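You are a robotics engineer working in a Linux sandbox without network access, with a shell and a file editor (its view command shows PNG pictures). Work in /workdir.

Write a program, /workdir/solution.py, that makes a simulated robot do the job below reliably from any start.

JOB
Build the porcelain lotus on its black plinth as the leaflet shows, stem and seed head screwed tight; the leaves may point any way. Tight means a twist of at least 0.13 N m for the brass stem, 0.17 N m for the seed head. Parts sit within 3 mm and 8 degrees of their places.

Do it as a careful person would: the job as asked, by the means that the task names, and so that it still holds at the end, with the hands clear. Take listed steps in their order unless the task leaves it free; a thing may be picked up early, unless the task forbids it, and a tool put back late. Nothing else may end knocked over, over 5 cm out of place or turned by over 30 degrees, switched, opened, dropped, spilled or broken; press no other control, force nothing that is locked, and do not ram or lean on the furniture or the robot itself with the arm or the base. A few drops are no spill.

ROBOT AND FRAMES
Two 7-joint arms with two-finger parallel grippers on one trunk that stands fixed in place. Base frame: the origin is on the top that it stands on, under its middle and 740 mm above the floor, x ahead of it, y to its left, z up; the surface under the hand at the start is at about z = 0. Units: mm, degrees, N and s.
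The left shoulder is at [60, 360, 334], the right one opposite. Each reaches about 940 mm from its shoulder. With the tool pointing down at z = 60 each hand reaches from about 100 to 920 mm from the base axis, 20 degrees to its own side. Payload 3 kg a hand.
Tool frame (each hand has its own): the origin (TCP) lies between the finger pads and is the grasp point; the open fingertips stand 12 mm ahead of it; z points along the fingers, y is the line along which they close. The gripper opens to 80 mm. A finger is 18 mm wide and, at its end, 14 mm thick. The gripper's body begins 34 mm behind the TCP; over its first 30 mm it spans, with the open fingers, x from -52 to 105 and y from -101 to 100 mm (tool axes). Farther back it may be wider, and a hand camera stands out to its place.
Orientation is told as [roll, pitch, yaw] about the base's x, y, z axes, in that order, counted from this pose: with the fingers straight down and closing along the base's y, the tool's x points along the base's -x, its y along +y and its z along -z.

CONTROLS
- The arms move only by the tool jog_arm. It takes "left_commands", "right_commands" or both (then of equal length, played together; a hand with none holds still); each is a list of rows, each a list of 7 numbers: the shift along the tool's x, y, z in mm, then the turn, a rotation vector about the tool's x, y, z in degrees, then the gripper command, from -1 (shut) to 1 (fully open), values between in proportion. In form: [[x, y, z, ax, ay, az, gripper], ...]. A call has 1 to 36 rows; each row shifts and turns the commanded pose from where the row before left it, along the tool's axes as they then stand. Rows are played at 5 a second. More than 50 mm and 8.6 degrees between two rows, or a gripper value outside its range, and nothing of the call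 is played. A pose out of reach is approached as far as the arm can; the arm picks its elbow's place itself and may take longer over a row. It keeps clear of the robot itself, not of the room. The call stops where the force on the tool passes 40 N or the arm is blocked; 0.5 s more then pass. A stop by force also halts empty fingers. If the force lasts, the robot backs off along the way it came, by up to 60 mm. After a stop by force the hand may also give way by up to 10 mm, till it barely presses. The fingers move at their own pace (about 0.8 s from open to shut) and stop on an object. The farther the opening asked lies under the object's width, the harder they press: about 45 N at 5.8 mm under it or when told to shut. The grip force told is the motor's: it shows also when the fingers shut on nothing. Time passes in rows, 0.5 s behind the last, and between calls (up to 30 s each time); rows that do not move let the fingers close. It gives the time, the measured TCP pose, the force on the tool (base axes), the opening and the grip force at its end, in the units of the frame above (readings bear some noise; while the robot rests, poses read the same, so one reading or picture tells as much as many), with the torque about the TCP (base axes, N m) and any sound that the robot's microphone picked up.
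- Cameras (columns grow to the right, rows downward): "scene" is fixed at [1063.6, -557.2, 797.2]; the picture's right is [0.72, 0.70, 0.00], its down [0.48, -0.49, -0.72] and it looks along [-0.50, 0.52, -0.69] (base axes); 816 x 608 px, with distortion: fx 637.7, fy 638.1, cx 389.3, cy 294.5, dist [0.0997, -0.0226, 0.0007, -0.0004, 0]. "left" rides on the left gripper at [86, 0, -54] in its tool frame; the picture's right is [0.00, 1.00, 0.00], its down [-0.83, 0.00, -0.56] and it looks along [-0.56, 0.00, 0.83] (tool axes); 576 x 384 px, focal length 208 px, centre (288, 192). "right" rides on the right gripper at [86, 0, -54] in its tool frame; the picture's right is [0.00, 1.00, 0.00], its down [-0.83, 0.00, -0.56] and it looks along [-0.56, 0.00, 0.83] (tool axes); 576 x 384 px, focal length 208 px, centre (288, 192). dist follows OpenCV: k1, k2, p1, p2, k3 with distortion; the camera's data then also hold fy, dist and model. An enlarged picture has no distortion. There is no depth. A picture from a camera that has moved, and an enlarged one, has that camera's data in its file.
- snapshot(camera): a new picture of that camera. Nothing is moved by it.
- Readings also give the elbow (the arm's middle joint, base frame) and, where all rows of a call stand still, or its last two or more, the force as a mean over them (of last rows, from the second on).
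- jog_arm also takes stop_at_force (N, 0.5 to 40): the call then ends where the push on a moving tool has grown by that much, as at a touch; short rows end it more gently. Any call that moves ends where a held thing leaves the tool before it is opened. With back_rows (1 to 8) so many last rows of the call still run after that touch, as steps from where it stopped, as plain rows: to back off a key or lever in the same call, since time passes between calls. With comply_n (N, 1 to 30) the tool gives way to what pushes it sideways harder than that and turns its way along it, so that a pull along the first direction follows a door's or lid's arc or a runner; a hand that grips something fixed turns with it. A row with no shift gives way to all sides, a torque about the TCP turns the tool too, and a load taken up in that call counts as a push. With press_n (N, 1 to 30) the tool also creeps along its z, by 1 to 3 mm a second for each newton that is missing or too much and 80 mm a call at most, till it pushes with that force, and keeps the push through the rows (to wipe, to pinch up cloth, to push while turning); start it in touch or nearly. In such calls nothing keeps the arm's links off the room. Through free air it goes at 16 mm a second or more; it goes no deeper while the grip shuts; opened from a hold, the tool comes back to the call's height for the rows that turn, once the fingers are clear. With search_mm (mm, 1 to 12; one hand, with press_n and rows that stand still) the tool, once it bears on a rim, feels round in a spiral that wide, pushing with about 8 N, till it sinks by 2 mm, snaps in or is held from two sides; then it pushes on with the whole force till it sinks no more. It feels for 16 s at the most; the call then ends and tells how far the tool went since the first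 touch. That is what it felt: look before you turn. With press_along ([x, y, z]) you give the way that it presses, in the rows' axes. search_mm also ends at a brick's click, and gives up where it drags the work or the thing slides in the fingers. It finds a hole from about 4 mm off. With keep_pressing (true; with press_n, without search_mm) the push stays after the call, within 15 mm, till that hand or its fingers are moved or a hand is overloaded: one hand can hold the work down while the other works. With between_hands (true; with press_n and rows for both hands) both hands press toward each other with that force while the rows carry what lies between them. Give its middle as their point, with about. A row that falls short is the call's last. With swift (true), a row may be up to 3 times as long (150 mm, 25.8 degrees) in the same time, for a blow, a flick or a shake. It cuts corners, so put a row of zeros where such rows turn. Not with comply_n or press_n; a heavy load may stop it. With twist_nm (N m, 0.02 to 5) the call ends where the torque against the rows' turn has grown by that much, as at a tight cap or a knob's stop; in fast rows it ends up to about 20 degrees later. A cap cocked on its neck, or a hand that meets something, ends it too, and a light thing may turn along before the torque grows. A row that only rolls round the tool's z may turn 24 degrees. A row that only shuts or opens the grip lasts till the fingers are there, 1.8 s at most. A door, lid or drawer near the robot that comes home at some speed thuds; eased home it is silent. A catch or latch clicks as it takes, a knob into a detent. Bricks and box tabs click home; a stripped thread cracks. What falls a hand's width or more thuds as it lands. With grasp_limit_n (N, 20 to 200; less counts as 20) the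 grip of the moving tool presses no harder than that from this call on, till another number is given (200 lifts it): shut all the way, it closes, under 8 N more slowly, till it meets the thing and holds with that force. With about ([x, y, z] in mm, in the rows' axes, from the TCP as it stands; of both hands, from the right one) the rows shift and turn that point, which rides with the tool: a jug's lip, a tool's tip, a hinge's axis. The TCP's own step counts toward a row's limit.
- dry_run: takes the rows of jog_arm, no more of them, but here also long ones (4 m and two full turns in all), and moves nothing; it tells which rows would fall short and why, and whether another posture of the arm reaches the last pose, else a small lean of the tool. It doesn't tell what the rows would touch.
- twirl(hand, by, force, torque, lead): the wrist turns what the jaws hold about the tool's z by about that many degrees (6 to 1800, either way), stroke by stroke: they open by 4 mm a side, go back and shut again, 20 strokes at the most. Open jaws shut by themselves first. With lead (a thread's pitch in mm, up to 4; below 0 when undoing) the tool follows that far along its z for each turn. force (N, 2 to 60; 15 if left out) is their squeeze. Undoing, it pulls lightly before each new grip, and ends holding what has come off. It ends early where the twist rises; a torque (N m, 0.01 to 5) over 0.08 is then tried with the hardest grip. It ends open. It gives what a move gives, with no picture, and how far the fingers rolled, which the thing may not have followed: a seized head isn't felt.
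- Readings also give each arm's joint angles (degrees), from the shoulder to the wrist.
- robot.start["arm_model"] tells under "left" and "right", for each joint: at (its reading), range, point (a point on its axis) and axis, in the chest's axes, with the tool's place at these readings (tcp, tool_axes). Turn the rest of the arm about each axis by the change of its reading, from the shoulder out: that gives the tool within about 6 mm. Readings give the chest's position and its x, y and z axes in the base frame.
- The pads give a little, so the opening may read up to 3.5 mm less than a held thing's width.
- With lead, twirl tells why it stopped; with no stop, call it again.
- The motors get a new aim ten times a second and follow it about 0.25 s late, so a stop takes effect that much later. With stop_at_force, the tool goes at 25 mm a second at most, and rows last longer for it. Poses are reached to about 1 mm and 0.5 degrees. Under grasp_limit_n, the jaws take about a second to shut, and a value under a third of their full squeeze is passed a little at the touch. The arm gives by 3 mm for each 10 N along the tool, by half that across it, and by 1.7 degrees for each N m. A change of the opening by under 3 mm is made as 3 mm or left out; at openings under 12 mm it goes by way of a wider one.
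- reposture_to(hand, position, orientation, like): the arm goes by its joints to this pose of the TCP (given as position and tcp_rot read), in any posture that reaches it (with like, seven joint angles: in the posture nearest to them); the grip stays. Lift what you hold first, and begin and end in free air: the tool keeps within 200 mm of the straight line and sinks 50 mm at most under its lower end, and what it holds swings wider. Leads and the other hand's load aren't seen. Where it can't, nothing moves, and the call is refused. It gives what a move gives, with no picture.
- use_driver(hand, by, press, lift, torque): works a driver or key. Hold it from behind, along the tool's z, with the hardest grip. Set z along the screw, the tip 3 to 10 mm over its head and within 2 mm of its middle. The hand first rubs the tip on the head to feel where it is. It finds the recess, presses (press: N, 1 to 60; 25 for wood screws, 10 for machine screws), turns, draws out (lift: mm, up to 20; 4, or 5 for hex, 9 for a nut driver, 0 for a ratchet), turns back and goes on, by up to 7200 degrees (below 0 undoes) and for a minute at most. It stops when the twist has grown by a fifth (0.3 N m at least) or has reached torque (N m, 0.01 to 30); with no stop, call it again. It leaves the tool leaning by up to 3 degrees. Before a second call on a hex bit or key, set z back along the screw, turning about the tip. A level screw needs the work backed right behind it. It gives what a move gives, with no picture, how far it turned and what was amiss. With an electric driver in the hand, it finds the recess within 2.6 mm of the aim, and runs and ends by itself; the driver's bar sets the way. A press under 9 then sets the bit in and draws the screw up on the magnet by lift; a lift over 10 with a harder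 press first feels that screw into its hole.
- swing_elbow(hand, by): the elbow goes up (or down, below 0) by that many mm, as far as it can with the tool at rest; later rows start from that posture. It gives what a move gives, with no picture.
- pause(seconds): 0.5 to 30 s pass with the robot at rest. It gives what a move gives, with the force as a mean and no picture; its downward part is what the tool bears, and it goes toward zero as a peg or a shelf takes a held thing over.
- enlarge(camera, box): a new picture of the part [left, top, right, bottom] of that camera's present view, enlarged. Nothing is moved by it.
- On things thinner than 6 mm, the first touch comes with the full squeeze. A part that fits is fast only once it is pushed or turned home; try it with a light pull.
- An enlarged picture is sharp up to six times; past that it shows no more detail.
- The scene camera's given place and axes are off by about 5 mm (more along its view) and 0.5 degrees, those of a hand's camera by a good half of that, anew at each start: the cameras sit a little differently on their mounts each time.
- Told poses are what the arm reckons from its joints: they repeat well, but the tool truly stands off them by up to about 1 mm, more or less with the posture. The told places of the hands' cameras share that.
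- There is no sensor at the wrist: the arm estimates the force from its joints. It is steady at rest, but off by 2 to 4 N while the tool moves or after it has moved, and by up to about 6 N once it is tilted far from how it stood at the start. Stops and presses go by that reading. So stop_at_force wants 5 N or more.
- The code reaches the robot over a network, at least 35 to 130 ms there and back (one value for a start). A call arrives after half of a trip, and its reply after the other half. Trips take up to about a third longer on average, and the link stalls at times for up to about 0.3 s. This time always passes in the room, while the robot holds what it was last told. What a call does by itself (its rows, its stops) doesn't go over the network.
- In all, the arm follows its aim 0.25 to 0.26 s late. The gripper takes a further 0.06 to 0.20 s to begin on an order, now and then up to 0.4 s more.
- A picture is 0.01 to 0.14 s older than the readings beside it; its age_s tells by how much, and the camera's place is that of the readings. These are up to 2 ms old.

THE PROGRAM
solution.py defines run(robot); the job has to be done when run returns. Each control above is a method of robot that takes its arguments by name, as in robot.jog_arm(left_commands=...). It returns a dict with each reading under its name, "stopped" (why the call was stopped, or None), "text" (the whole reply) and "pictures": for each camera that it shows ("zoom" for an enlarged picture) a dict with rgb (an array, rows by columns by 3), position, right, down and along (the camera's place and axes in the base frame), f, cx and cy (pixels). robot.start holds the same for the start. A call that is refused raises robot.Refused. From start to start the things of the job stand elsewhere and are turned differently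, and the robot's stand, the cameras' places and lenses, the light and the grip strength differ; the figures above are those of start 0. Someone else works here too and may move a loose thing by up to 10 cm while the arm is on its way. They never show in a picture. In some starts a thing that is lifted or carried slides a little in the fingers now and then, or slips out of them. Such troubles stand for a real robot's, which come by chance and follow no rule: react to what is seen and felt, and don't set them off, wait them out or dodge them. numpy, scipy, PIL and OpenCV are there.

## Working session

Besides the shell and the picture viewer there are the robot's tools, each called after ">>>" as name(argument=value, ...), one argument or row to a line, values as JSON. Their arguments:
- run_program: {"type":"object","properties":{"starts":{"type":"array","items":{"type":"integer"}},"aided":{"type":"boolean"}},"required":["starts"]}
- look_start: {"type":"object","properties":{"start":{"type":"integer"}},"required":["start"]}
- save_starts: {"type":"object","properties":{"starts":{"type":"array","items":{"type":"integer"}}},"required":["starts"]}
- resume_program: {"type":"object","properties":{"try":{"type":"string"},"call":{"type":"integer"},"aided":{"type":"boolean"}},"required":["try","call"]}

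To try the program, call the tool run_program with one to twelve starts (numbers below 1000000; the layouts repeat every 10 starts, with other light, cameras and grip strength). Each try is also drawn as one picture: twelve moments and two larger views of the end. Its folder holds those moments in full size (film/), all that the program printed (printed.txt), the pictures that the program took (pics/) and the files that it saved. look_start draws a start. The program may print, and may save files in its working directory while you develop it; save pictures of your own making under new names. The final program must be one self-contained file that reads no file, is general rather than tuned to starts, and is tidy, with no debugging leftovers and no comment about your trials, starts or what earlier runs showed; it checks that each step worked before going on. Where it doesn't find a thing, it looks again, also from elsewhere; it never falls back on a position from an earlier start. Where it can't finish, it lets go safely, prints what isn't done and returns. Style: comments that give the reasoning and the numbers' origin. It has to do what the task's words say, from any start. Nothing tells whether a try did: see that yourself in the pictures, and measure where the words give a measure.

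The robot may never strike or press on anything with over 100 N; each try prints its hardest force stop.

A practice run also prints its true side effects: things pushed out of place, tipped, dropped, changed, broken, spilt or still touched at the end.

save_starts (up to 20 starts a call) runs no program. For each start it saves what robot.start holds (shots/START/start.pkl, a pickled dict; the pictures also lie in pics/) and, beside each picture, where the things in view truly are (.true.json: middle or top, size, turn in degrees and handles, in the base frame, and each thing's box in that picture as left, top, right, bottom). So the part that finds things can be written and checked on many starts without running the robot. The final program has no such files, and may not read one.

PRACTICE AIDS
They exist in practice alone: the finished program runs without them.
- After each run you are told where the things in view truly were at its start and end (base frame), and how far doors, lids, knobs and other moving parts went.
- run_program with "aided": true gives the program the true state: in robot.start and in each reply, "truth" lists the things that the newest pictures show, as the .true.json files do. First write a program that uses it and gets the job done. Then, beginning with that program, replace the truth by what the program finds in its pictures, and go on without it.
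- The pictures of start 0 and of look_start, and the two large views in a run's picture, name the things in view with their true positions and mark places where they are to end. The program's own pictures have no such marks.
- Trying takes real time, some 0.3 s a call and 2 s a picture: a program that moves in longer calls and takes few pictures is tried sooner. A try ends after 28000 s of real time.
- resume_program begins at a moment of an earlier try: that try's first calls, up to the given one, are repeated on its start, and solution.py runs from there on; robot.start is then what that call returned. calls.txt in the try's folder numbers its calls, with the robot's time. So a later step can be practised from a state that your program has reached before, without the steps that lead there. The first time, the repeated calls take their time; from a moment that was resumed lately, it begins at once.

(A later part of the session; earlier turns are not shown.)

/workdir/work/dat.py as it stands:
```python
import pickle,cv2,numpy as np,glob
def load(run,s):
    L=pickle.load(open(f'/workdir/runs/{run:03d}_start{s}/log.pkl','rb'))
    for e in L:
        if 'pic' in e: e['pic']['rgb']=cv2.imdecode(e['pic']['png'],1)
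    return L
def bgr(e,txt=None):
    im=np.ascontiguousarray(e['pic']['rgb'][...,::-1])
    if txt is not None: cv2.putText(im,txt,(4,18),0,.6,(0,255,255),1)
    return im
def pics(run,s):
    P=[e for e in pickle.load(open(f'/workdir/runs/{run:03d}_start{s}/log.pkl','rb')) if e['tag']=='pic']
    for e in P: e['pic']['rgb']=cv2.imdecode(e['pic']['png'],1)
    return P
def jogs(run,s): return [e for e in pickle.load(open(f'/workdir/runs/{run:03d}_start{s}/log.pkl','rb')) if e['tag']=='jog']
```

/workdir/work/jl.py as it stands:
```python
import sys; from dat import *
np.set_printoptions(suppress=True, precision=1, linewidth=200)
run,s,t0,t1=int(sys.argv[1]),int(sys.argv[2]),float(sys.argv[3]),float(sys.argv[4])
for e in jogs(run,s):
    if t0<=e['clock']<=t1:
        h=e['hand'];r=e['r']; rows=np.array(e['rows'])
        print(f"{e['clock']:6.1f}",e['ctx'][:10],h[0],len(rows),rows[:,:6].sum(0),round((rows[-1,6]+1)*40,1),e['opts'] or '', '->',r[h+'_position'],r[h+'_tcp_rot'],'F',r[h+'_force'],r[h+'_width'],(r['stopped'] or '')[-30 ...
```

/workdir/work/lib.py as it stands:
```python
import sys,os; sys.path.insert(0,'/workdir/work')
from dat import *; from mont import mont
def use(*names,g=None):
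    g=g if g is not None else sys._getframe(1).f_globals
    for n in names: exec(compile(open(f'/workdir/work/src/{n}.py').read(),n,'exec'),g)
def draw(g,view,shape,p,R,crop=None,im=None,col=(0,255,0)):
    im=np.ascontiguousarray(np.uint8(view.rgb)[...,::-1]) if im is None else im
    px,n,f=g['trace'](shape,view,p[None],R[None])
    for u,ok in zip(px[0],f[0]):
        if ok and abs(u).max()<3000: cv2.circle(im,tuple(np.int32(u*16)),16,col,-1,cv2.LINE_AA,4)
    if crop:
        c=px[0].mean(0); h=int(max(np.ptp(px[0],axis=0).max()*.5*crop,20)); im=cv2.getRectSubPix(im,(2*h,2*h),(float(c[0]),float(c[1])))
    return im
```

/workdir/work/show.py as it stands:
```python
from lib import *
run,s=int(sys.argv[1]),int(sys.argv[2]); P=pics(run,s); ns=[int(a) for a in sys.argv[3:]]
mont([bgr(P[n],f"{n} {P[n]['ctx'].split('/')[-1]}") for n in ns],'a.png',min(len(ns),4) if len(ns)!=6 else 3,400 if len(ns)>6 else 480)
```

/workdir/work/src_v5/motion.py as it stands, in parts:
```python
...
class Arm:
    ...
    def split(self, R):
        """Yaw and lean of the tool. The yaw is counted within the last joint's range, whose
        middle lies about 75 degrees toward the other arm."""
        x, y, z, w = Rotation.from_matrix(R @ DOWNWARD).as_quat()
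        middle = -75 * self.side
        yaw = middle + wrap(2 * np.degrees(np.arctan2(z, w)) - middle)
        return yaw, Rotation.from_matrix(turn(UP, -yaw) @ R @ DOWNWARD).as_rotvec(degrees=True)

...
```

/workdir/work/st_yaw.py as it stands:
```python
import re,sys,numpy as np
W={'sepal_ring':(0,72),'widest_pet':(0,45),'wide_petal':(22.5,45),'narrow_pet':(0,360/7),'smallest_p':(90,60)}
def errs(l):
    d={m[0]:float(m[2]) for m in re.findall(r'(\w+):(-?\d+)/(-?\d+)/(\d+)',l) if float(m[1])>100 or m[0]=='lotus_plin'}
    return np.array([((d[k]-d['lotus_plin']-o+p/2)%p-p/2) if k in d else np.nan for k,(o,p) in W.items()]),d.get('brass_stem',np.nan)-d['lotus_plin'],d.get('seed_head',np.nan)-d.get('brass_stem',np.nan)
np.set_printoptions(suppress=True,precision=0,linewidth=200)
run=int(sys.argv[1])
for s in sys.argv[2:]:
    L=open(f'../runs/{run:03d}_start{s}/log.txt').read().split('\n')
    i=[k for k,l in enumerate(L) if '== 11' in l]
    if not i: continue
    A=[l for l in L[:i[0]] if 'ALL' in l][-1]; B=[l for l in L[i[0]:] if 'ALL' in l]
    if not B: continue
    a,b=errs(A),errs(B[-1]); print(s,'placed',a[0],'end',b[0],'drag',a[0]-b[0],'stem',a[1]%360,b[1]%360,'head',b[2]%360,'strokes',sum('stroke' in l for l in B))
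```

>>> run_program(
  starts=[70,71,72,73,74,75,76,77,78,79],
  aided=true,
)

```text
start 70: the program ran to its end; ended at 821 s after 633 calls; force stops 0; side effects: none; picture: runs/022_start70/film.png
truly, at the start (base frame, mm): lotus plinth middle [470.0, -10.0, 21.0], turned 90.0 degrees; stem bead middle [699.0, -288.0, 9.0], turned -77.0 degrees; large lotus leaf middle [611.0, -337.0, 17.0], turned -93.0 degrees; stem bead middle [488.0, -414.0, 19.0], turned -119.0 degrees; small lotus leaf middle [516.0, -329.0, 17.0], turned -87.0 degrees; stem bead middle [495.0, -228.0, 19.0], turned 89.0 degrees; sepal ring middle [395.0, -415.0, 16.0], turned -170.0 degrees; wide petal ring middle [620.0, 231.0, 30.0], turned 99.0 degrees; narrow petal ring middle [590.0, 387.0, 26.0], turned 85.0 degrees; smallest petal ring middle [500.0, 213.0, 22.0], turned 89.0 degrees; brass stem middle [400.0, -236.0, 101.0], turned 179.0 degrees; seed head middle [405.0, 214.0, 23.0], turned 179.0 degrees; stem board middle [498.0, -308.0, 10.0], turned 89.0 degrees; petal board middle [521.0, 288.0, 5.0], turned 89.0 degrees
truly, at the end (base frame, mm): lotus plinth middle [469.0, -12.0, 21.0], turned 87.0 degrees; large lotus leaf middle [516.0, -16.0, 71.0], turned -4.0 degrees; stem bead middle [469.0, -13.0, 87.0], turned -93.0 degrees; small lotus leaf middle [504.0, -12.0, 103.0], turned 0.0 degrees; stem bead middle [470.0, -12.0, 55.0], turned 101.0 degrees; sepal ring middle [465.0, -11.0, 134.0], turned 158.0 degrees; widest petal ring middle [469.0, -12.0, 162.0], turned -48.0 degrees; wide petal ring middle [469.0, -12.0, 175.0], turned 110.0 degrees; narrow petal ring middle [469.0, -10.0, 186.0], turned 88.0 degrees; smallest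 petal ring middle [468.0, -12.0, 197.0], turned 59.0 degrees; brass stem middle [469.0, -12.0, 121.0], turned -161.0 degrees; seed head middle [469.0, -12.0, 213.0], turned -159.0 degrees; petal board middle [521.0, 288.0, 5.0], turned 89.0 degrees; stem board middle [498.0, -308.0, 10.0], turned 89.0 degrees

start 71: the program ran to its end; ended at 807 s after 649 calls; force stops 0; side effects: none; picture: runs/022_start71/film.png
truly, at the start (base frame, mm): lotus plinth middle [470.0, -10.0, 21.0], turned 90.0 degrees; stem bead middle [620.0, -220.0, 19.0], turned 90.0 degrees; large lotus leaf middle [609.0, -326.0, 17.0], turned -92.0 degrees; stem bead middle [432.0, -355.0, 19.0], turned 125.0 degrees; small lotus leaf middle [513.0, -320.0, 17.0], turned -86.0 degrees; stem bead middle [490.0, -220.0, 19.0], turned 90.0 degrees; sepal ring middle [382.0, -416.0, 16.0], turned 93.0 degrees; widest petal ring middle [397.0, 389.0, 32.0], turned 162.0 degrees; wide petal ring middle [611.0, 232.0, 30.0], turned 96.0 degrees; narrow petal ring middle [593.0, 393.0, 26.0], turned -163.0 degrees; smallest petal ring middle [490.0, 220.0, 22.0], turned 86.0 degrees; brass stem middle [395.0, -230.0, 101.0], turned 180.0 degrees; seed head middle [395.0, 226.0, 23.0], turned 176.0 degrees; petal board middle [515.0, 293.0, 5.0], turned 86.0 degrees; stem board middle [495.0, -300.0, 10.0], turned 90.0 degrees; lotus leaflet middle [169.0, 2.0, 133.0], turned 93.0 degrees
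truly, at the end (base frame, mm): lotus plinth middle [469.0, -11.0, 21.0], turned 90.0 degrees; stem bead middle [469.0, -10.0, 119.0], turned 86.0 degrees; large lotus leaf middle [516.0, -14.0, 71.0], turned -4.0 degrees; stem bead middle [469.0, -10.0, 87.0], turned -180.0 degrees; small lotus leaf middle [504.0, -12.0, 103.0], turned -2.0 degrees; stem bead middle [469.0, -11.0, 55.0], turned 92.0 degrees; sepal ring middle [468.0, -8.0, 134.0], turned 89.0 degrees; widest petal ring middle [469.0, -10.0, 162.0], turned 179.0 degrees; wide petal ring middle [469.0, -10.0, 175.0], turned 112.0 degrees; narrow petal ring middle [467.0, -11.0, 186.0], turned -167.0 degrees; smallest petal ring middle [468.0, -10.0, 197.0], turned 59.0 degrees; brass stem middle [469.0, -11.0, 121.0], turned -158.0 degrees; seed head middle [469.0, -11.0, 213.0], turned -166.0 degrees; petal board middle [515.0, 293.0, 5.0], turned 86.0 degrees; stem board middle [495.0, -300.0, 10.0], turned 90.0 degrees
the narrow ring slipped out

start 72: the program ran to its end; ended at 776 s after 637 calls; force stops 0; side effects: none; picture: runs/022_start72/film.png
truly, at the start (base frame, mm): lotus plinth middle [470.0, 40.0, 21.0], turned 90.0 degrees; stem bead middle [620.0, -170.0, 19.0], turned 90.0 degrees; large lotus leaf middle [609.0, -276.0, 17.0], turned -92.0 degrees; stem bead middle [555.0, -170.0, 19.0], turned 90.0 degrees; small lotus leaf middle [513.0, -270.0, 17.0], turned -86.0 degrees; stem bead middle [490.0, -170.0, 19.0], turned 90.0 degrees; sepal ring middle [413.0, -347.0, 16.0], turned -122.0 degrees; widest petal ring middle [400.0, 386.0, 32.0], turned 79.0 degrees; wide petal ring middle [601.0, 289.0, 30.0], turned 99.0 degrees; narrow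 petal ring middle [631.0, 412.0, 26.0], turned -168.0 degrees; smallest petal ring middle [481.0, 271.0, 22.0], turned 89.0 degrees; brass stem middle [395.0, -180.0, 101.0], turned 180.0 degrees; seed head middle [386.0, 273.0, 23.0], turned 179.0 degrees; stem board middle [495.0, -250.0, 10.0], turned 90.0 degrees; petal board middle [502.0, 346.0, 5.0], turned 89.0 degrees; lotus leaflet middle [190.0, 40.0, 133.0], turned 90.0 degrees
truly, at the end (base frame, mm): lotus plinth middle [473.0, 36.0, 21.0], turned 83.0 degrees; stem bead middle [472.0, 37.0, 119.0], turned 81.0 degrees; large lotus leaf middle [520.0, 31.0, 71.0], turned -6.0 degrees; stem bead middle [473.0, 36.0, 55.0], turned 87.0 degrees; small lotus leaf middle [508.0, 33.0, 103.0], turned -6.0 degrees; stem bead middle [473.0, 36.0, 87.0], turned 79.0 degrees; sepal ring middle [470.0, 34.0, 134.0], turned -133.0 degrees; widest petal ring middle [472.0, 37.0, 162.0], turned 85.0 degrees; wide petal ring middle [472.0, 37.0, 175.0], turned 108.0 degrees; narrow petal ring middle [470.0, 36.0, 186.0], turned -172.0 degrees; smallest petal ring middle [472.0, 37.0, 197.0], turned 54.0 degrees; brass stem middle [473.0, 36.0, 121.0], turned -162.0 degrees; seed head middle [473.0, 36.0, 213.0], turned -161.0 degrees; petal board middle [502.0, 346.0, 5.0], turned 89.0 degrees; stem board middle [495.0, -250.0, 10.0], turned 90.0 degrees

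start 73: the program ran to its end; ended at 838 s after 671 calls; force stops 1, the hardest at 40 N; side effects: none; picture: runs/022_start73/film.png
truly, at the start (base frame, mm): lotus plinth middle [470.0, -10.0, 21.0], turned 90.0 degrees; stem bead middle [620.0, -220.0, 19.0], turned 90.0 degrees; large lotus leaf middle [609.0, -326.0, 17.0], turned -92.0 degrees; stem bead middle [587.0, -439.0, 9.0], turned 1.0 degrees; small lotus leaf middle [513.0, -320.0, 17.0], turned -86.0 degrees; stem bead middle [490.0, -220.0, 19.0], turned 90.0 degrees; sepal ring middle [408.0, -397.0, 16.0], turned -92.0 degrees; widest petal ring middle [380.0, 388.0, 32.0], turned -177.0 degrees; wide petal ring middle [595.0, 225.0, 30.0], turned 100.0 degrees; narrow petal ring middle [568.0, 432.0, 17.0], turned 72.0 degrees; smallest petal ring middle [475.0, 205.0, 22.0], turned 90.0 degrees; brass stem middle [395.0, -230.0, 101.0], turned 180.0 degrees; seed head middle [544.0, 342.0, 23.0], turned 116.0 degrees; stem board middle [495.0, -300.0, 10.0], turned 90.0 degrees; petal board middle [495.0, 280.0, 5.0], turned 90.0 degrees; lotus leaflet middle [174.0, 6.0, 133.0], turned 89.0 degrees
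truly, at the end (base frame, mm): lotus plinth middle [470.0, -10.0, 21.0], turned 89.0 degrees; stem bead middle [470.0, -10.0, 87.0], turned 88.0 degrees; large lotus leaf middle [517.0, -15.0, 71.0], turned -7.0 degrees; small lotus leaf middle [506.0, -12.0, 103.0], turned -4.0 degrees; stem bead middle [470.0, -10.0, 55.0], turned 89.0 degrees; sepal ring middle [468.0, -12.0, 134.0], turned -126.0 degrees; widest petal ring middle [470.0, -10.0, 162.0], turned 177.0 degrees; wide petal ring middle [470.0, -10.0, 175.0], turned 111.0 degrees; narrow petal ring middle [470.0, -8.0, 186.0], turned 88.0 degrees; smallest petal ring middle [470.0, -9.0, 197.0], turned 60.0 degrees; brass stem middle [470.0, -10.0, 121.0], turned -159.0 degrees; seed head middle [470.0, -10.0, 213.0], turned 138.0 degrees; stem board middle [495.0, -300.0, 10.0], turned 90.0 degrees; petal board middle [495.0, 280.0, 5.0], turned 90.0 degrees
the large leaf is no longer where it was

start 74: the program ran to its end; ended at 868 s after 654 calls; force stops 0; side effects: none; picture: runs/022_start74/film.png
truly, at the start (base frame, mm): lotus plinth middle [470.0, -10.0, 21.0], turned 90.0 degrees; stem bead middle [620.0, -220.0, 19.0], turned 90.0 degrees; large lotus leaf middle [609.0, -326.0, 17.0], turned -92.0 degrees; stem bead middle [555.0, -220.0, 19.0], turned 90.0 degrees; small lotus leaf middle [513.0, -320.0, 17.0], turned -86.0 degrees; stem bead middle [490.0, -220.0, 19.0], turned 90.0 degrees; sepal ring middle [425.0, -383.0, 16.0], turned -69.0 degrees; widest petal ring middle [400.0, 373.0, 32.0], turned -63.0 degrees; wide petal ring middle [615.0, 249.0, 30.0], turned 103.0 degrees; narrow petal ring middle [544.0, 456.0, 16.0], turned 98.0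 degrees; smallest petal ring middle [496.0, 223.0, 22.0], turned 93.0 degrees; brass stem middle [395.0, -230.0, 101.0], turned 180.0 degrees; seed head middle [402.0, 219.0, 23.0], turned -177.0 degrees; petal board middle [513.0, 299.0, 5.0], turned 93.0 degrees; stem board middle [495.0, -300.0, 10.0], turned 90.0 degrees; lotus leaflet middle [174.0, 17.0, 133.0], turned 90.0 degrees
truly, at the end (base frame, mm): lotus plinth middle [470.0, -10.0, 21.0], turned 90.0 degrees; stem bead middle [470.0, -10.0, 119.0], turned 87.0 degrees; large lotus leaf middle [517.0, -13.0, 71.0], turned -4.0 degrees; stem bead middle [471.0, -11.0, 55.0], turned 36.0 degrees; small lotus leaf middle [506.0, -12.0, 103.0], turned -2.0 degrees; stem bead middle [471.0, -10.0, 87.0], turned -14.0 degrees; sepal ring middle [471.0, -12.0, 134.0], turned -55.0 degrees; widest petal ring middle [470.0, -10.0, 162.0], turned -45.0 degrees; wide petal ring middle [470.0, -10.0, 175.0], turned 111.0 degrees; narrow petal ring middle [470.0, -8.0, 186.0], turned 87.0 degrees; smallest petal ring middle [470.0, -10.0, 197.0], turned 61.0 degrees; brass stem middle [470.0, -10.0, 121.0], turned -157.0 degrees; seed head middle [470.0, -10.0, 213.0], turned -154.0 degrees; petal board middle [513.0, 299.0, 5.0], turned 93.0 degrees; stem board middle [495.0, -300.0, 10.0], turned 90.0 degrees
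the bead is no longer where it was

start 75: the program ran to its end; ended at 825 s after 646 calls; force stops 0; side effects: none; picture: runs/022_start75/film.png
truly, at the start (base frame, mm): lotus plinth middle [470.0, -10.0, 21.0], turned 90.0 degrees; stem bead middle [620.0, -411.0, 19.0], turned -144.0 degrees; large lotus leaf middle [609.0, -326.0, 17.0], turned -92.0 degrees; stem bead middle [555.0, -220.0, 19.0], turned 90.0 degrees; small lotus leaf middle [513.0, -320.0, 17.0], turned -86.0 degrees; stem bead middle [490.0, -220.0, 19.0], turned 90.0 degrees; sepal ring middle [423.0, -416.0, 16.0], turned -57.0 degrees; widest petal ring middle [392.0, 345.0, 32.0], turned -157.0 degrees; wide petal ring middle [615.0, 238.0, 30.0], turned 101.0 degrees; narrow petal ring middle [598.0, 389.0, 26.0], turned 158.0 degrees; smallest petal ring middle [495.0, 217.0, 22.0], turned 91.0 degrees; brass stem middle [395.0, -230.0, 101.0], turned 180.0 degrees; seed head middle [400.0, 215.0, 23.0], turned -179.0 degrees; stem board middle [495.0, -300.0, 10.0], turned 90.0 degrees; petal board middle [514.0, 292.0, 5.0], turned 91.0 degrees
truly, at the end (base frame, mm): lotus plinth middle [470.0, -10.0, 21.0], turned 89.0 degrees; stem bead middle [469.0, -10.0, 119.0], turned -145.0 degrees; large lotus leaf middle [517.0, -13.0, 71.0], turned -3.0 degrees; stem bead middle [470.0, -10.0, 87.0], turned 86.0 degrees; small lotus leaf middle [505.0, -11.0, 103.0], turned -1.0 degrees; stem bead middle [471.0, -10.0, 55.0], turned 92.0 degrees; sepal ring middle [471.0, -13.0, 134.0], turned -54.0 degrees; widest petal ring middle [469.0, -10.0, 162.0], turned 178.0 degrees; wide petal ring middle [469.0, -10.0, 175.0], turned 112.0 degrees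; narrow petal ring middle [468.0, -9.0, 186.0], turned 140.0 degrees; smallest petal ring middle [469.0, -10.0, 197.0], turned 60.0 degrees; brass stem middle [470.0, -10.0, 121.0], turned -158.0 degrees; seed head middle [470.0, -10.0, 213.0], turned -156.0 degrees; petal board middle [514.0, 292.0, 5.0], turned 91.0 degrees; stem board middle [495.0, -300.0, 10.0], turned 90.0 degrees

start 76: the program ran to its end; ended at 839 s after 674 calls; force stops 0; side effects: none; picture: runs/022_start76/film.png
truly, at the start (base frame, mm): lotus plinth middle [470.0, 40.0, 21.0], turned 90.0 degrees; stem bead middle [620.0, -170.0, 19.0], turned 90.0 degrees; large lotus leaf middle [608.0, -277.0, 17.0], turned -92.0 degrees; stem bead middle [555.0, -170.0, 19.0], turned 90.0 degrees; small lotus leaf middle [512.0, -271.0, 17.0], turned -86.0 degrees; stem bead middle [490.0, -170.0, 19.0], turned 90.0 degrees; sepal ring middle [400.0, -350.0, 16.0], turned -57.0 degrees; widest petal ring middle [351.0, 420.0, 29.0], turned -151.0 degrees; wide petal ring middle [624.0, 299.0, 30.0], turned 101.0 degrees; narrow petal ring middle [617.0, 430.0, 26.0], turned 79.0 degrees; smallest petal ring middle [504.0, 277.0, 22.0], turned 91.0 degrees; brass stem middle [395.0, -180.0, 101.0], turned 180.0 degrees; seed head middle [409.0, 275.0, 23.0], turned -179.0 degrees; petal board middle [523.0, 352.0, 5.0], turned 91.0 degrees; stem board middle [495.0, -250.0, 10.0], turned 90.0 degrees
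truly, at the end (base frame, mm): lotus plinth middle [470.0, 39.0, 21.0], turned 89.0 degrees; stem bead middle [471.0, 39.0, 87.0], turned 88.0 degrees; large lotus leaf middle [518.0, 35.0, 71.0], turned -5.0 degrees; stem bead middle [471.0, 39.0, 55.0], turned 88.0 degrees; small lotus leaf middle [506.0, 37.0, 103.0], turned -5.0 degrees; stem bead middle [470.0, 39.0, 119.0], turned 108.0 degrees; sepal ring middle [471.0, 37.0, 134.0], turned -56.0 degrees; widest petal ring middle [470.0, 39.0, 162.0], turned -138.0 degrees; wide petal ring middle [470.0, 39.0, 175.0], turned 111.0 degrees; narrow petal ring middle [470.0, 42.0, 186.0], turned 89.0 degrees; smallest petal ring middle [470.0, 40.0, 197.0], turned 60.0 degrees; brass stem middle [470.0, 39.0, 121.0], turned -158.0 degrees; seed head middle [470.0, 39.0, 213.0], turned -157.0 degrees; petal board middle [523.0, 352.0, 5.0], turned 91.0 degrees; stem board middle [495.0, -250.0, 10.0], turned 90.0 degrees
the bead is no longer where it was

start 77: the program ran to its end; ended at 855 s after 700 calls; force stops 0; side effects: none; picture: runs/022_start77/film.png
truly, at the start (base frame, mm): lotus plinth middle [470.0, -10.0, 21.0], turned 90.0 degrees; stem bead middle [403.0, -445.0, 9.0], turned -5.0 degrees; large lotus leaf middle [609.0, -326.0, 17.0], turned -92.0 degrees; stem bead middle [471.0, -406.0, 19.0], turned -91.0 degrees; small lotus leaf middle [513.0, -320.0, 17.0], turned -86.0 degrees; stem bead middle [490.0, -220.0, 19.0], turned 90.0 degrees; sepal ring middle [405.0, -342.0, 16.0], turned 90.0 degrees; widest petal ring middle [417.0, 433.0, 24.0], turned 164.0 degrees; wide petal ring middle [595.0, 225.0, 30.0], turned 100.0 degrees; narrow petal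 ring middle [595.0, 366.0, 26.0], turned -59.0 degrees; smallest petal ring middle [419.0, 299.0, 22.0], turned 99.0 degrees; brass stem middle [395.0, -230.0, 101.0], turned 180.0 degrees; seed head middle [346.0, 299.0, 23.0], turned 57.0 degrees; stem board middle [495.0, -300.0, 10.0], turned 90.0 degrees; petal board middle [495.0, 280.0, 5.0], turned 90.0 degrees; lotus leaflet middle [190.0, -10.0, 133.0], turned 90.0 degrees
truly, at the end (base frame, mm): lotus plinth middle [470.0, -10.0, 21.0], turned 90.0 degrees; stem bead middle [470.0, -9.0, 55.0], turned -175.0 degrees; large lotus leaf middle [517.0, -13.0, 71.0], turned -4.0 degrees; stem bead middle [470.0, -10.0, 87.0], turned -88.0 degrees; small lotus leaf middle [505.0, -12.0, 103.0], turned -4.0 degrees; sepal ring middle [469.0, -7.0, 134.0], turned 88.0 degrees; widest petal ring middle [469.0, -10.0, 162.0], turned 135.0 degrees; wide petal ring middle [469.0, -10.0, 175.0], turned 112.0 degrees; narrow petal ring middle [470.0, -11.0, 186.0], turned -65.0 degrees; smallest petal ring middle [469.0, -9.0, 197.0], turned 58.0 degrees; brass stem middle [470.0, -10.0, 121.0], turned -158.0 degrees; seed head middle [470.0, -10.0, 213.0], turned 80.0 degrees; stem board middle [495.0, -300.0, 10.0], turned 90.0 degrees; petal board middle [495.0, 279.0, 5.0], turned 90.0 degrees
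the wide ring slipped out

start 78: the program ran to its end; ended at 582 s after 454 calls; force stops 0; side effects: none; picture: runs/022_start78/film.png
truly, at the start (base frame, mm): lotus plinth middle [470.0, -10.0, 21.0], turned 90.0 degrees; stem bead middle [672.0, -370.0, 9.0], turned -10.0 degrees; large lotus leaf middle [609.0, -326.0, 17.0], turned -92.0 degrees; stem bead middle [555.0, -220.0, 19.0], turned 90.0 degrees; small lotus leaf middle [513.0, -320.0, 17.0], turned -86.0 degrees; stem bead middle [424.0, -434.0, 9.0], turned 176.0 degrees; sepal ring middle [405.0, -342.0, 16.0], turned 90.0 degrees; widest petal ring middle [424.0, 381.0, 32.0], turned 98.0 degrees; wide petal ring middle [610.0, 236.0, 30.0], turned 102.0 degrees; narrow petal ring middle [659.0, 382.0, 26.0], turned -119.0 degrees; smallest petal ring middle [560.0, 367.0, 22.0], turned -171.0 degrees; brass stem middle [395.0, -230.0, 101.0], turned 180.0 degrees; seed head middle [215.0, 303.0, 13.0], turned -70.0 degrees; petal board middle [508.0, 288.0, 5.0], turned 92.0 degrees; stem board middle [495.0, -300.0, 10.0], turned 90.0 degrees; lotus leaflet middle [190.0, -10.0, 133.0], turned 90.0 degrees
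truly, at the end (base frame, mm): lotus plinth middle [470.0, -10.0, 21.0], turned 90.0 degrees; stem bead middle [672.0, -370.0, 9.0], turned -10.0 degrees; large lotus leaf middle [516.0, -11.0, 68.0], turned -1.0 degrees; stem bead middle [470.0, -10.0, 88.0], turned 88.0 degrees; small lotus leaf middle [505.0, -10.0, 101.0], turned -1.0 degrees; stem bead middle [470.0, -10.0, 55.0], turned 96.0 degrees; sepal ring middle [409.0, -345.0, 16.0], turned 90.0 degrees; widest petal ring middle [424.0, 381.0, 32.0], turned 98.0 degrees; wide petal ring middle [610.0, 236.0, 30.0], turned 102.0 degrees; narrow petal ring middle [659.0, 382.0, 26.0], turned -119.0 degrees; smallest petal ring middle [560.0, 367.0, 22.0], turned -171.0 degrees; brass stem middle [470.0, -10.0, 121.0], turned -155.0 degrees; seed head middle [215.0, 303.0, 13.0], turned -70.0 degrees; petal board middle [508.0, 288.0, 5.0], turned 92.0 degrees; stem board middle [499.0, -303.0, 10.0], turned 90.0 degrees
something is in the way to the bead
something is in the way to the bead
something is in the way to the bead
something is in the way to the bead
something is in the way to the bead
something is in the way to the bead
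something is in the way to the bead
something is in the way to the bead
Stopped: the bead could not be brought to its place
Not done: bead, sepal ring, widest ring, wide ring, narrow ring, smallest ring, seed head

start 79: the program ran to its end; ended at 817 s after 631 calls; force stops 0; side effects: none; picture: runs/022_start79/film.png
truly, at the start (base frame, mm): lotus plinth middle [470.0, -10.0, 21.0], turned 90.0 degrees; stem bead middle [699.0, -323.0, 9.0], turned -72.0 degrees; large lotus leaf middle [608.0, -327.0, 17.0], turned -92.0 degrees; stem bead middle [555.0, -220.0, 19.0], turned 90.0 degrees; small lotus leaf middle [512.0, -321.0, 17.0], turned -86.0 degrees; stem bead middle [521.0, -402.0, 19.0], turned -126.0 degrees; sepal ring middle [409.0, -404.0, 16.0], turned -56.0 degrees; widest petal ring middle [374.0, 336.0, 32.0], turned -167.0 degrees; wide petal ring middle [595.0, 225.0, 30.0], turned 100.0 degrees; narrow petal ring middle [607.0, 361.0, 26.0], turned 111.0 degrees; smallest petal ring middle [475.0, 205.0, 22.0], turned 90.0 degrees; brass stem middle [395.0, -230.0, 101.0], turned 180.0 degrees; seed head middle [380.0, 205.0, 23.0], turned 180.0 degrees; stem board middle [495.0, -300.0, 10.0], turned 90.0 degrees; petal board middle [495.0, 280.0, 5.0], turned 90.0 degrees
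truly, at the end (base frame, mm): lotus plinth middle [470.0, -11.0, 21.0], turned 90.0 degrees; large lotus leaf middle [517.0, -14.0, 71.0], turned -4.0 degrees; stem bead middle [471.0, -11.0, 55.0], turned 82.0 degrees; small lotus leaf middle [505.0, -13.0, 103.0], turned -3.0 degrees; stem bead middle [470.0, -10.0, 87.0], turned -94.0 degrees; sepal ring middle [470.0, -13.0, 134.0], turned -56.0 degrees; widest petal ring middle [469.0, -11.0, 162.0], turned 179.0 degrees; wide petal ring middle [469.0, -10.0, 175.0], turned 112.0 degrees; narrow petal ring middle [469.0, -8.0, 186.0], turned 91.0 degrees; smallest petal ring middle [469.0, -10.0, 197.0], turned 60.0 degrees; brass stem middle [470.0, -11.0, 121.0], turned -158.0 degrees; seed head middle [470.0, -11.0, 213.0], turned -157.0 degrees; stem board middle [495.0, -300.0, 10.0], turned 90.0 degrees; petal board middle [495.0, 280.0, 5.0], turned 90.0 degrees
```

```bash
cd /workdir; awk '/== 5 bead/,0' runs/022_start78/log.txt | cut -c1-210 | grep -v "inspect\|fit_plinth" | head -24; grep -h "SETBACK\|TURN_RING\|passed" runs/022_start7[0-79]/log.txt | cut -c1-200
```

```text
[ 335.8] == 5 bead elbows [[143.2, -348.9, 650.2], [164.9, 354.7, 643.0]]
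[ 344.5]   #65 recognise bead at [ 672.   -370.53   20.  ] 0.68 bead [ 673.98 -371.09    0.  ] ax [ 0.  -0.  57.3] yaw -0.0 TRUE [672.0, -370.0, 9.0] yaw -10.0 tilt 0
[ 344.5]   grasp right [ 673.98 -371.09   17.5 ] -60 [-0. 40. -0.] out [0. 0. 0.]
[ 350.0]   #66 line_up 0.57 bead [ 672.59 -371.1     0.  ] ax [ 0.  -0.  57.3] yaw -0.0 TRUE [672.0, -370.0, 9.0] yaw -10.0 tilt 0
[ 353.4]    jog pick_up right stopped in row 1 (right hand): the force on the tool changed [] [] [675.6, -374.7, 24.9] [-0.7, 1.9, 1.1] 32.1
[ 354.5] SETBACK in pick_up something is in the way to the bead
[ 372.1]   #73 recognise bead at [ 672.   -369.41   20.  ] 0.67 bead [ 674.02 -371.09    0.  ] ax [ 0.  -0.  57.3] yaw 0.0 TRUE [672.0, -370.0, 9.0] yaw -10.0 tilt 0
[ 372.1]   grasp right [ 674.02 -371.09   17.5 ] -80 [-0. 40.  0.] out [0. 0. 0.]
[ 378.1]   #74 line_up 0.58 bead [ 672.81 -371.42    0.  ] ax [ 0.  -0.  57.3] yaw 0.0 TRUE [672.0, -370.0, 9.0] yaw -10.0 tilt 0
[ 381.4]    jog pick_up right stopped in row 1 (right hand): the force on the tool changed [] [] [673.8, -376.6, 24.9] [-2.5, 1.5, 2.1] 31.9
[ 382.6] SETBACK in pick_up something is in the way to the bead
[ 401.2]   #81 recognise bead at [ 672.   -372.11   20.  ] 0.67 bead [ 673.93 -371.12    0.  ] ax [ 0.  -0.  57.3] yaw 0.0 TRUE [672.0, -370.0, 9.0] yaw -10.0 tilt 0
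[ 401.2]   grasp right [ 673.93 -371.12   17.5 ] 60 [ 0. 40.  0.] out [0. 0. 0.]
[ 406.4]   #82 line_up 0.63 bead [ 672.02 -369.88    0.  ] ax [ 0.  -0.  57.3] yaw 0.0 TRUE [672.0, -370.0, 9.0] yaw -10.0 tilt 0
[ 409.8]    jog pick_up right stopped in row 1 (right hand): the force on the tool changed [] [] [674.8, -365.1, 24.9] [-1.2, 0.8, 2.4] 32.4
[ 411.0] SETBACK in pick_up something is in the way to the bead
[ 430.1]   #89 recognise bead at [ 672.   -370.94   20.  ] 0.67 bead [ 673.92 -370.98    0.  ] ax [ 0.  -0.  57.3] yaw -0.0 TRUE [672.0, -370.0, 9.0] yaw -10.0 tilt 0
[ 430.1]   grasp right [ 673.92 -370.98   17.5 ] 80 [ 0. 40.  0.] out [0. 0. 0.]
[ 436.2]   #90 line_up 0.62 bead [ 671.83 -369.91    0.  ] ax [ 0.  -0.  57.3] yaw -0.0 TRUE [672.0, -370.0, 9.0] yaw -10.0 tilt 0
[ 439.6]    jog pick_up right stopped in row 1 (right hand): the force on the tool changed [] [] [673.7, -363.9, 25.2] [-1.6, -0.1, 1.2] 32.4
[ 440.8] SETBACK in pick_up something is in the way to the bead
[ 460.7]   #97 recognise bead at [ 672.   -372.05   20.  ] 0.66 bead [ 673.97 -371.12    0.  ] ax [ 0.  -0.  57.3] yaw -0.0 TRUE [672.0, -370.0, 9.0] yaw -10.0 tilt 0
[ 460.7]   grasp right [ 673.97 -371.12   17.5 ] 100 [ 0. 40.  0.] out [0. 0. 0.]
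[ 467.7]   #98 line_up 0.61 bead [ 671.64 -370.18    0.  ] ax [ 0.  -0.  57.3] yaw -0.0 TRUE [672.0, -370.0, 9.0] yaw -10.0 tilt 0
[ 541.4] SETBACK in pick_up the narrow ring slipped out
[ 223.9] SETBACK in line_up the large leaf is no longer where it was
[ 689.2]    jog hold_plinth right stopped in row 6 (right hand): the force on the tool passed  [] [] [472.9, -63.2, 42.7] [-0.6, -0.9, -1.9] 67.6
[ 200.8] SETBACK in line_up the bead is no longer where it was
[ 361.6] SETBACK in line_up the bead is no longer where it was
[ 524.6] SETBACK in pick_up the wide ring slipped out
```

```bash
cd /workdir/work; python3 show.py 22 78 63 64 65 66 82 98; grep "grasp" ../runs/022_start78/log.txt | tail -8; grep -h "grasp" ../runs/021_start68/log.txt ../runs/020_start58/log.txt | grep " 67[0-9]\."
```

```text
[ 344.5]   grasp right [ 673.98 -371.09   17.5 ] -60 [-0. 40. -0.] out [0. 0. 0.]
[ 372.1]   grasp right [ 674.02 -371.09   17.5 ] -80 [-0. 40.  0.] out [0. 0. 0.]
[ 401.2]   grasp right [ 673.93 -371.12   17.5 ] 60 [ 0. 40.  0.] out [0. 0. 0.]
[ 430.1]   grasp right [ 673.92 -370.98   17.5 ] 80 [ 0. 40.  0.] out [0. 0. 0.]
[ 460.7]   grasp right [ 673.97 -371.12   17.5 ] 100 [ 0. 40.  0.] out [0. 0. 0.]
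[ 490.9]   grasp right [ 673.92 -371.12   17.5 ] 120 [ 0. 40. -0.] out [0. 0. 0.]
[ 521.6]   grasp right [ 673.82 -371.34   17.5 ] 140 [-0. 40.  0.] out [0. 0. 0.]
[ 553.5]   grasp right [ 673.97 -371.19   17.5 ] 160 [-0. 40. -0.] out [0. 0. 0.]
[ 352.4]   grasp right [ 673.86 -370.5    17.5 ] 180 [-0. 40. -0.] out [0. 0. 0.]
[ 355.0]   grasp right [ 673.83 -370.94   17.5 ] 160 [-0. 40. -0.] out [0. 0. 0.]
```

View /workdir/work/a.png

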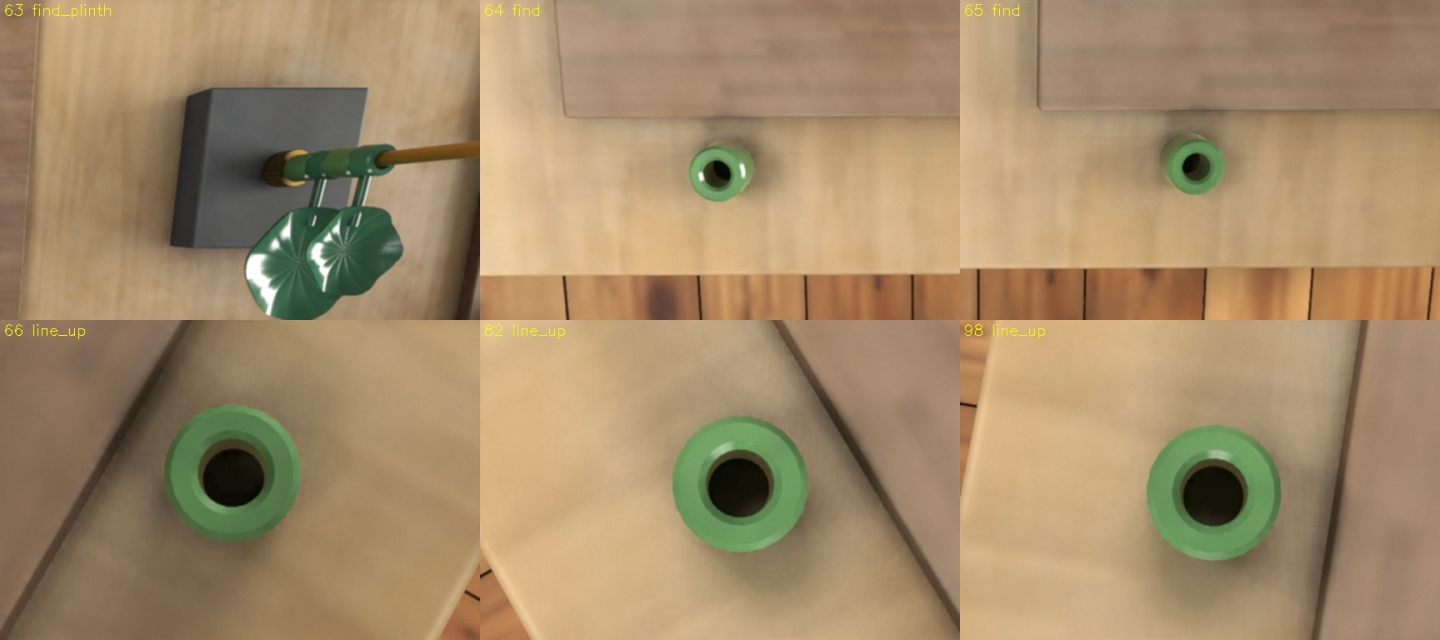

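```bash
cd /workdir/work; python3 st_yaw.py 22 70 71 72 73 74 75 76 77 79 | cut -c1-230; grep "ALL\|turn \|hold" ../runs/022_start72/log.txt | awk '{ if ($0 ~ /ALL/) {s=$1" "$2" "$3" "$4; for(i=1;i<=NF;i++) if ($i ~ /lotus_plin|seed_head|brass/) s=s" "$i; print s} else print substr($0,1,130)}' | tail -34
```

```text
70 placed [0. 2. 2. 5. 6.] end [-1.  0.  0.  1.  2.] drag [1. 2. 2. 4. 4.] stem 112.0 112.0 head 2.0 strokes 13
71 placed [1. 1. 4. 5. 6.] end [-1. -1. -0.  0. -1.] drag [2. 2. 4. 5. 7.] stem 113.0 112.0 head 352.0 strokes 11
72 placed [1. 3. 4. 4. 5.] end [0. 2. 2. 2. 1.] drag [1. 1. 1. 2. 4.] stem 114.0 115.0 head 1.0 strokes 13
73 placed [3. 1. 4. 5. 5.] end [ 1. -2. -0. -1.  1.] drag [2. 3. 4. 6. 4.] stem 113.0 112.0 head 297.0 strokes 14
74 placed [1. 2. 2. 1. 5.] end [-1.  0. -2. -3.  1.] drag [2. 2. 4. 4. 4.] stem 113.0 113.0 head 3.0 strokes 11
75 placed [2. 2. 4. 5. 6.] end [ 1. -1.  0. -0.  1.] drag [1. 3. 4. 5. 5.] stem 113.0 113.0 head 2.0 strokes 14
76 placed [0. 0. 2. 4. 5.] end [-1. -2. -0.  0.  1.] drag [1. 2. 3. 4. 4.] stem 113.0 113.0 head 1.0 strokes 13
77 placed [0. 2. 2. 3. 3.] end [-2.  0. -0. -1. -2.] drag [2. 2. 2. 4. 5.] stem 112.0 112.0 head 238.0 strokes 13
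79 placed [0. 1. 4. 6. 5.] end [-2. -1. -0.  1.  0.] drag [2. 2. 4. 5. 5.] stem 112.0 112.0 head 1.0 strokes 13
[ 456.2] ALL inspect lotus_plin:21/86/0 brass_stem:121/-160/0
[ 506.2] ALL inspect lotus_plin:21/86/0 brass_stem:121/-160/0
[ 553.2] ALL inspect lotus_plin:21/86/0 brass_stem:121/-160/0
[ 592.3] ALL inspect lotus_plin:21/86/0 brass_stem:121/-160/0
[ 627.3]     turn left 45 T [0.12, 0.02, 0.23] F [-0.3, -1.5, 1.0] 35.0 25.9 [471.   36.6 231.7]
[ 636.8]    jog hold_plinth right stopped in row 7 (right hand): the force on the tool changed [] [] [468.1, -16.2, 42.7] [-2.6, 1
[ 638.6]   hold right [468.9 -15.5  42.1] [-1.3, 1.3, 23.9]
[ 649.2]     turn left 268 T [-0.08, -0.03, 0.08] F [-1.6, 0.1, 6.1] 34.7 25.5 [471.1  36.4 231.6]
[ 653.1] ALL stroke lotus_plin:20/86/0 brass_stem:121/-160/0 seed_head:219/-112/0
[ 660.1]     turn left 268 T [0.03, 0.12, 0.07] F [-1.2, 1.7, 1.3] 35.3 25.5 [471.4  36.  229.2]
[ 664.0] ALL stroke lotus_plin:20/86/0 brass_stem:121/-160/0 seed_head:218/-20/0
[ 671.1]     turn left 268 T [-0.15, 0.2, 0.16] F [3.3, 2.6, 2.1] 35.2 25.5 [471.3  35.8 231. ]
[ 675.1] ALL stroke lotus_plin:20/86/0 brass_stem:121/-160/0 seed_head:217/72/0
[ 681.1]     turn left 268 T [0.2, 0.14, -0.02] F [0.9, -2.4, 1.1] 35.1 25.5 [471.3  36.2 228.3]
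[ 685.1] ALL stroke lotus_plin:20/86/0 brass_stem:121/-160/0 seed_head:216/165/0
[ 691.8]     turn left 268 T [0.07, 0.09, 0.11] F [3.6, 0.9, 2.3] 35.3 25.9 [471.3  35.9 227.1]
[ 695.7] ALL stroke lotus_plin:20/86/0 brass_stem:121/-160/0 seed_head:215/-103/0
[ 701.0]     turn left 268 T [-0.05, 0.13, -0.09] F [1.9, 1.5, 0.4] 35.0 25.9 [471.6  35.6 226.6]
[ 704.9] ALL stroke lotus_plin:20/86/0 brass_stem:121/-160/0 seed_head:215/-11/0
[ 710.5]     turn left 268 T [-0.14, 0.23, 0.35] F [3.1, 2.9, 2.3] 34.9 25.9 [471.3  36.  225.7]
[ 714.6] ALL stroke lotus_plin:20/86/0 brass_stem:121/-160/0 seed_head:214/83/0
[ 720.1]     turn left 268 T [-0.2, 0.05, 0.59] F [0.2, 0.7, 2.1] 34.8 25.5 [470.7  36.5 224.6]
[ 724.2] ALL stroke lotus_plin:20/85/0 brass_stem:121/-161/0 seed_head:213/-47/0
[ 729.0]     turn left 22 T [-0.04, 0.02, 0.36] F [-1.5, 4.2, 1.6] 34.5 25.5 [471.5  35.2 226. ]
[ 731.1] ALL stroke lotus_plin:20/85/0 brass_stem:121/-161/0 seed_head:213/-67/0
[ 737.3]     turn left 180 T [0.35, 0.2, 0.19] F [-2.9, -3.0, 0.0] 34.6 25.5 [471.6  35.2 225.6]
[ 740.6] ALL stroke lotus_plin:20/85/0 brass_stem:121/-161/0 seed_head:213/-145/0
[ 743.8]     turn left 22 T [0.22, 0.14, 0.66] F [1.3, -1.2, 0.1] 34.7 25.5 [471.7  35.6 224.9]
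[ 745.5] ALL stroke lotus_plin:20/85/0 brass_stem:121/-161/0 seed_head:213/-160/0
[ 751.5]     turn left 180 T [-0.09, 0.01, 0.44] F [0.3, -0.4, 0.3] 34.7 25.9 [471.9  35.1 225.2]
[ 754.7] ALL stroke lotus_plin:20/84/0 brass_stem:121/-161/0 seed_head:213/-160/0
[ 759.5]     turn left 22 T [-0.15, -0.22, 0.78] F [-3.8, 0.2, 3.0] 34.7 25.5 [472.2  35.3 224.6]
[ 761.2] ALL stroke lotus_plin:20/83/0 brass_stem:121/-162/0 seed_head:213/-161/0
[ 773.9] ALL inspect lotus_plin:21/83/0 brass_stem:121/-162/0 seed_head:213/-161/0
```

```bash
cd /workdir/work; python3 st_slip.py 22 | cut -c1-200; cat st_yaw.py; for s in 70 71 72 73 74 75 76 77 79; do echo -n "$s pecks: "; grep -c "jog thread" ../runs/022_start$s/log.txt; done
```

```text
import re,sys,numpy as np
W={'sepal_ring':(0,72),'widest_pet':(0,45),'wide_petal':(22.5,45),'narrow_pet':(0,360/7),'smallest_p':(90,60)}
def errs(l):
    d={m[0]:float(m[2]) for m in re.findall(r'(\w+):(-?\d+)/(-?\d+)/(\d+)',l) if float(m[1])>100 or m[0]=='lotus_plin'}
    return np.array([((d[k]-d['lotus_plin']-o+p/2)%p-p/2) if k in d else np.nan for k,(o,p) in W.items()]),d.get('brass_stem',np.nan)-d['lotus_plin'],d.get('seed_head',np.nan)-d.get('brass_stem',np.nan)
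np.set_printoptions(suppress=True,precision=0,linewidth=200)
run=int(sys.argv[1])
for s in sys.argv[2:]:
    L=open(f'../runs/{run:03d}_start{s}/log.txt').read().split('\n')
    i=[k for k,l in enumerate(L) if '== 11' in l]
    if not i: continue
    A=[l for l in L[:i[0]] if 'ALL' in l][-1]; B=[l for l in L[i[0]:] if 'ALL' in l]
    if not B: continue
    a,b=errs(A),errs(B[-1]); print(s,'placed',a[0],'end',b[0],'drag',a[0]-b[0],'stem',a[1]%360,b[1]%360,'head',b[2]%360,'strokes',sum('stroke' in l for l in B))
70 pecks: 5
71 pecks: 4
72 pecks: 5
73 pecks: 6
74 pecks: 7
75 pecks: 5
76 pecks: 5
77 pecks: 11
79 pecks: 4
```

```bash
cd /workdir/work; python3 jl.py 22 71 533 542 | cut -c1-170; python3 jl.py 22 77 516 525 | cut -c1-170; python3 - <<'E'
import re,glob
import numpy as np
# slides: change of held z between pick and later looks
for f in sorted(glob.glob('../runs/02[012]_start*/log.txt')):
    base=None
    for l in open(f):
        m=re.search(r'\[ *([\d.]+)\] +(picked|held|felt) ([a-z ]+) \[([^\]]+)\]',l)
        if not m: continue
        p=np.array(m.group(4).split(),float)
        if m.group(2)=='picked': base=p; t0=float(m.group(1)); continue
        if base is not None and np.linalg.norm(p-base)>3: print(f[8:22],m.group(3),round(float(m.group(1))-t0,1),(p-base).round(1)); 
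        base=p
E
```

```text
 533.6 pick_up l 1 [-0.1 -0.5  0.2 -0.  -0.4 -0. ] 24.0  -> [594.0, 393.2, 32.6] [0.0, -0.4, 0.0] F [0.0, -0.8, 2.3] 24.3 
 534.4 pick_up l 1 [-0.3  0.8  0.1 -0.   0.4  0. ] 24.0  -> [594.4, 394.8, 32.5] [0.0, 0.2, 0.0] F [1.0, -1.2, 1.7] 24.3 
 535.5 pick_up l 1 [0. 0. 0. 0. 0. 0.] 0.0 {'grasp_limit_n': 200} -> [594.5, 394.7, 32.3] [0.0, 0.2, 0.0] F [0.7, -1.1, 1.4] 16.7 
 536.8 pick_up l 1 [0. 0. 0. 0. 0. 0.] 20.2  -> [594.5, 394.7, 32.3] [0.0, 0.2, 0.0] F [0.9, -1.1, 1.5] 20.8 
 537.8 pick_up l 1 [-0.   0.   5.5 -0.  -0.2 -0. ] 20.2 {'stop_at_force': 6} -> [594.8, 394.5, 30.5] [0.0, 0.2, 0.0] F [1.0, -1.1, 3.0] 20.8 , as far along as the tool go
 538.8 pick_up l 1 [0. 0. 0. 0. 0. 0.] 0.0  -> [594.8, 394.5, 30.7] [0.0, 0.2, 0.0] F [1.2, -0.8, 2.3] 17.0 
 539.8 pick_up l 2 [  0.   0. -14.   0.  -0.   0.] 0.0  -> [594.1, 394.3, 44.0] [0.0, 0.2, 0.1] F [0.9, -0.8, -0.1] 17.0 
 541.4 pick_up l 6 [   0.7    0.  -211.    -0.    -0.    -0. ] 0.0  -> [593.5, 394.7, 240.3] [0.0, 0.1, 0.1] F [-0.2, -1.0, 1.0] 0.0 d pose is now the measured one
 516.5 pick_up l 1 [ 1.  -1.  25.5  0.1 -0.2 -0.1] 25.0  -> [595.7, 224.1, 65.9] [-0.2, -0.2, -0.2] F [0.1, -0.8, 1.2] 25.2 
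 518.4 pick_up l 1 [ 0.8  0.2 32.4 -0.2  0.2 -0.2] 25.0 {'stop_at_force': 10} -> [595.0, 224.6, 33.7] [0.2, -0.4, 0.4] F [0.2, -0.3, 0.8] 25.2 
 519.2 pick_up l 1 [ 0.  -0.4  3.2  0.2  0.4  0.4] 25.0  -> [594.9, 224.6, 30.6] [0.1, 0.2, -0.2] F [0.0, 0.2, 1.1] 25.2 
 520.3 pick_up l 1 [0. 0. 0. 0. 0. 0.] 0.0 {'grasp_limit_n': 200} -> [594.9, 224.7, 30.6] [0.1, 0.2, -0.2] F [0.3, 0.4, 1.2] 17.1 
 521.6 pick_up l 1 [0. 0. 0. 0. 0. 0.] 20.6  -> [594.7, 223.8, 30.7] [0.1, 0.2, -0.2] F [-0.1, -0.4, 0.7] 21.2 
 522.5 pick_up l 1 [-0.  -0.   3.5  0.1 -0.2 -0.2] 20.6 {'stop_at_force': 6} -> [594.7, 224.0, 30.1] [0.1, 0.2, -0.2] F [-0.8, -0.2, 0.9] 20.9 , as far along as the tool 
 523.5 pick_up l 1 [0. 0. 0. 0. 0. 0.] 0.0  -> [594.7, 224.0, 30.1] [0.1, 0.2, -0.2] F [-0.4, -0.7, 0.6] 17.1 
 524.6 pick_up l 2 [  0.   0. -14.  -0.   0.  -0.] 0.0  -> [594.7, 223.9, 43.9] [0.1, 0.3, -0.1] F [0.1, 0.2, 0.1] 0.0 d pose is now the measured one
020_start50/lo bead 5.5 [-4.  -0.   3.6]
020_start50/lo smallest ring 2.9 [-4.3 -0.2  0.6]
020_start50/lo seed head 4.8 [13.3 -0.2 -8.7]
020_start51/lo large leaf 5.9 [-9.9 -0.4 -0.1]
020_start51/lo large leaf 118.9 [ 7.  -0.1  2.1]
020_start51/lo widest ring 3.2 [-6.2  0.4  1.2]
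020_start51/lo widest ring 6.4 [ 3.5  0.4 -1.3]
020_start52/lo bead 4.6 [-2.8  0.5  2.1]
020_start52/lo narrow ring 2.9 [-3.  -0.7  0. ]
020_start53/lo small leaf 2.9 [-6.5  0.4 -1.7]
020_start53/lo small leaf 121.6 [-2.9  0.5  1.8]
020_start54/lo wide ring 2.2 [-9.4 -0.3  4.8]
020_start54/lo wide ring 91.7 [ 6.3 -0.  -3.6]
020_start54/lo narrow ring 3.6 [-3.5 -0.1  0.5]
020_start55/lo small leaf 2.8 [-0.8  0.4 -6.2]
020_start55/lo bead 5.5 [-3.1  0.1  2.5]
020_start56/lo sepal ring 3.7 [-0.3  0.   5.4]
020_start57/lo bead 5.4 [-3.2  0.2  2.8]
020_start57/lo small leaf 5.6 [-6.1  0.1 -1.6]
020_start57/lo small leaf 223.0 [ 5.6 -0.1  1.6]
020_start57/lo bead 9.2 [-3.9  0.6  2.7]
020_start57/lo narrow ring 3.0 [-8.  -0.3  3.1]
020_start57/lo narrow ring 5.7 [ 4.8  0.2 -2.7]
020_start58/lo large leaf 5.9 [-2.4 -0.8  1.9]
020_start58/lo wide ring 2.2 [-6.9 -0.2  3.5]
020_start58/lo wide ring 5.3 [ 7.5  0.2 -4.7]
020_start59/lo sepal ring 6.2 [ 3.4 -0.5 -2.3]
021_start1001/ sepal ring 0.9 [-2.7  0.   2.3]
021_start1003/ narrow ring 3.7 [ 2.9  0.  -1.3]
021_start1004/ seed head 3.1 [ 2.9  0.  -3. ]
021_start1004/ seed head 175.5 [-2.2 -0.   2.2]
021_start1004/ seed head 3.5 [ 3.1  0.  -3.1]
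021_start1004/ seed head 78.3 [-7.7  0.   1.4]
021_start1007/ smallest ring 5.1 [-2.6  0.   1.5]
021_start69/lo small leaf 1.0 [ 5.   0.  -4.2]
```

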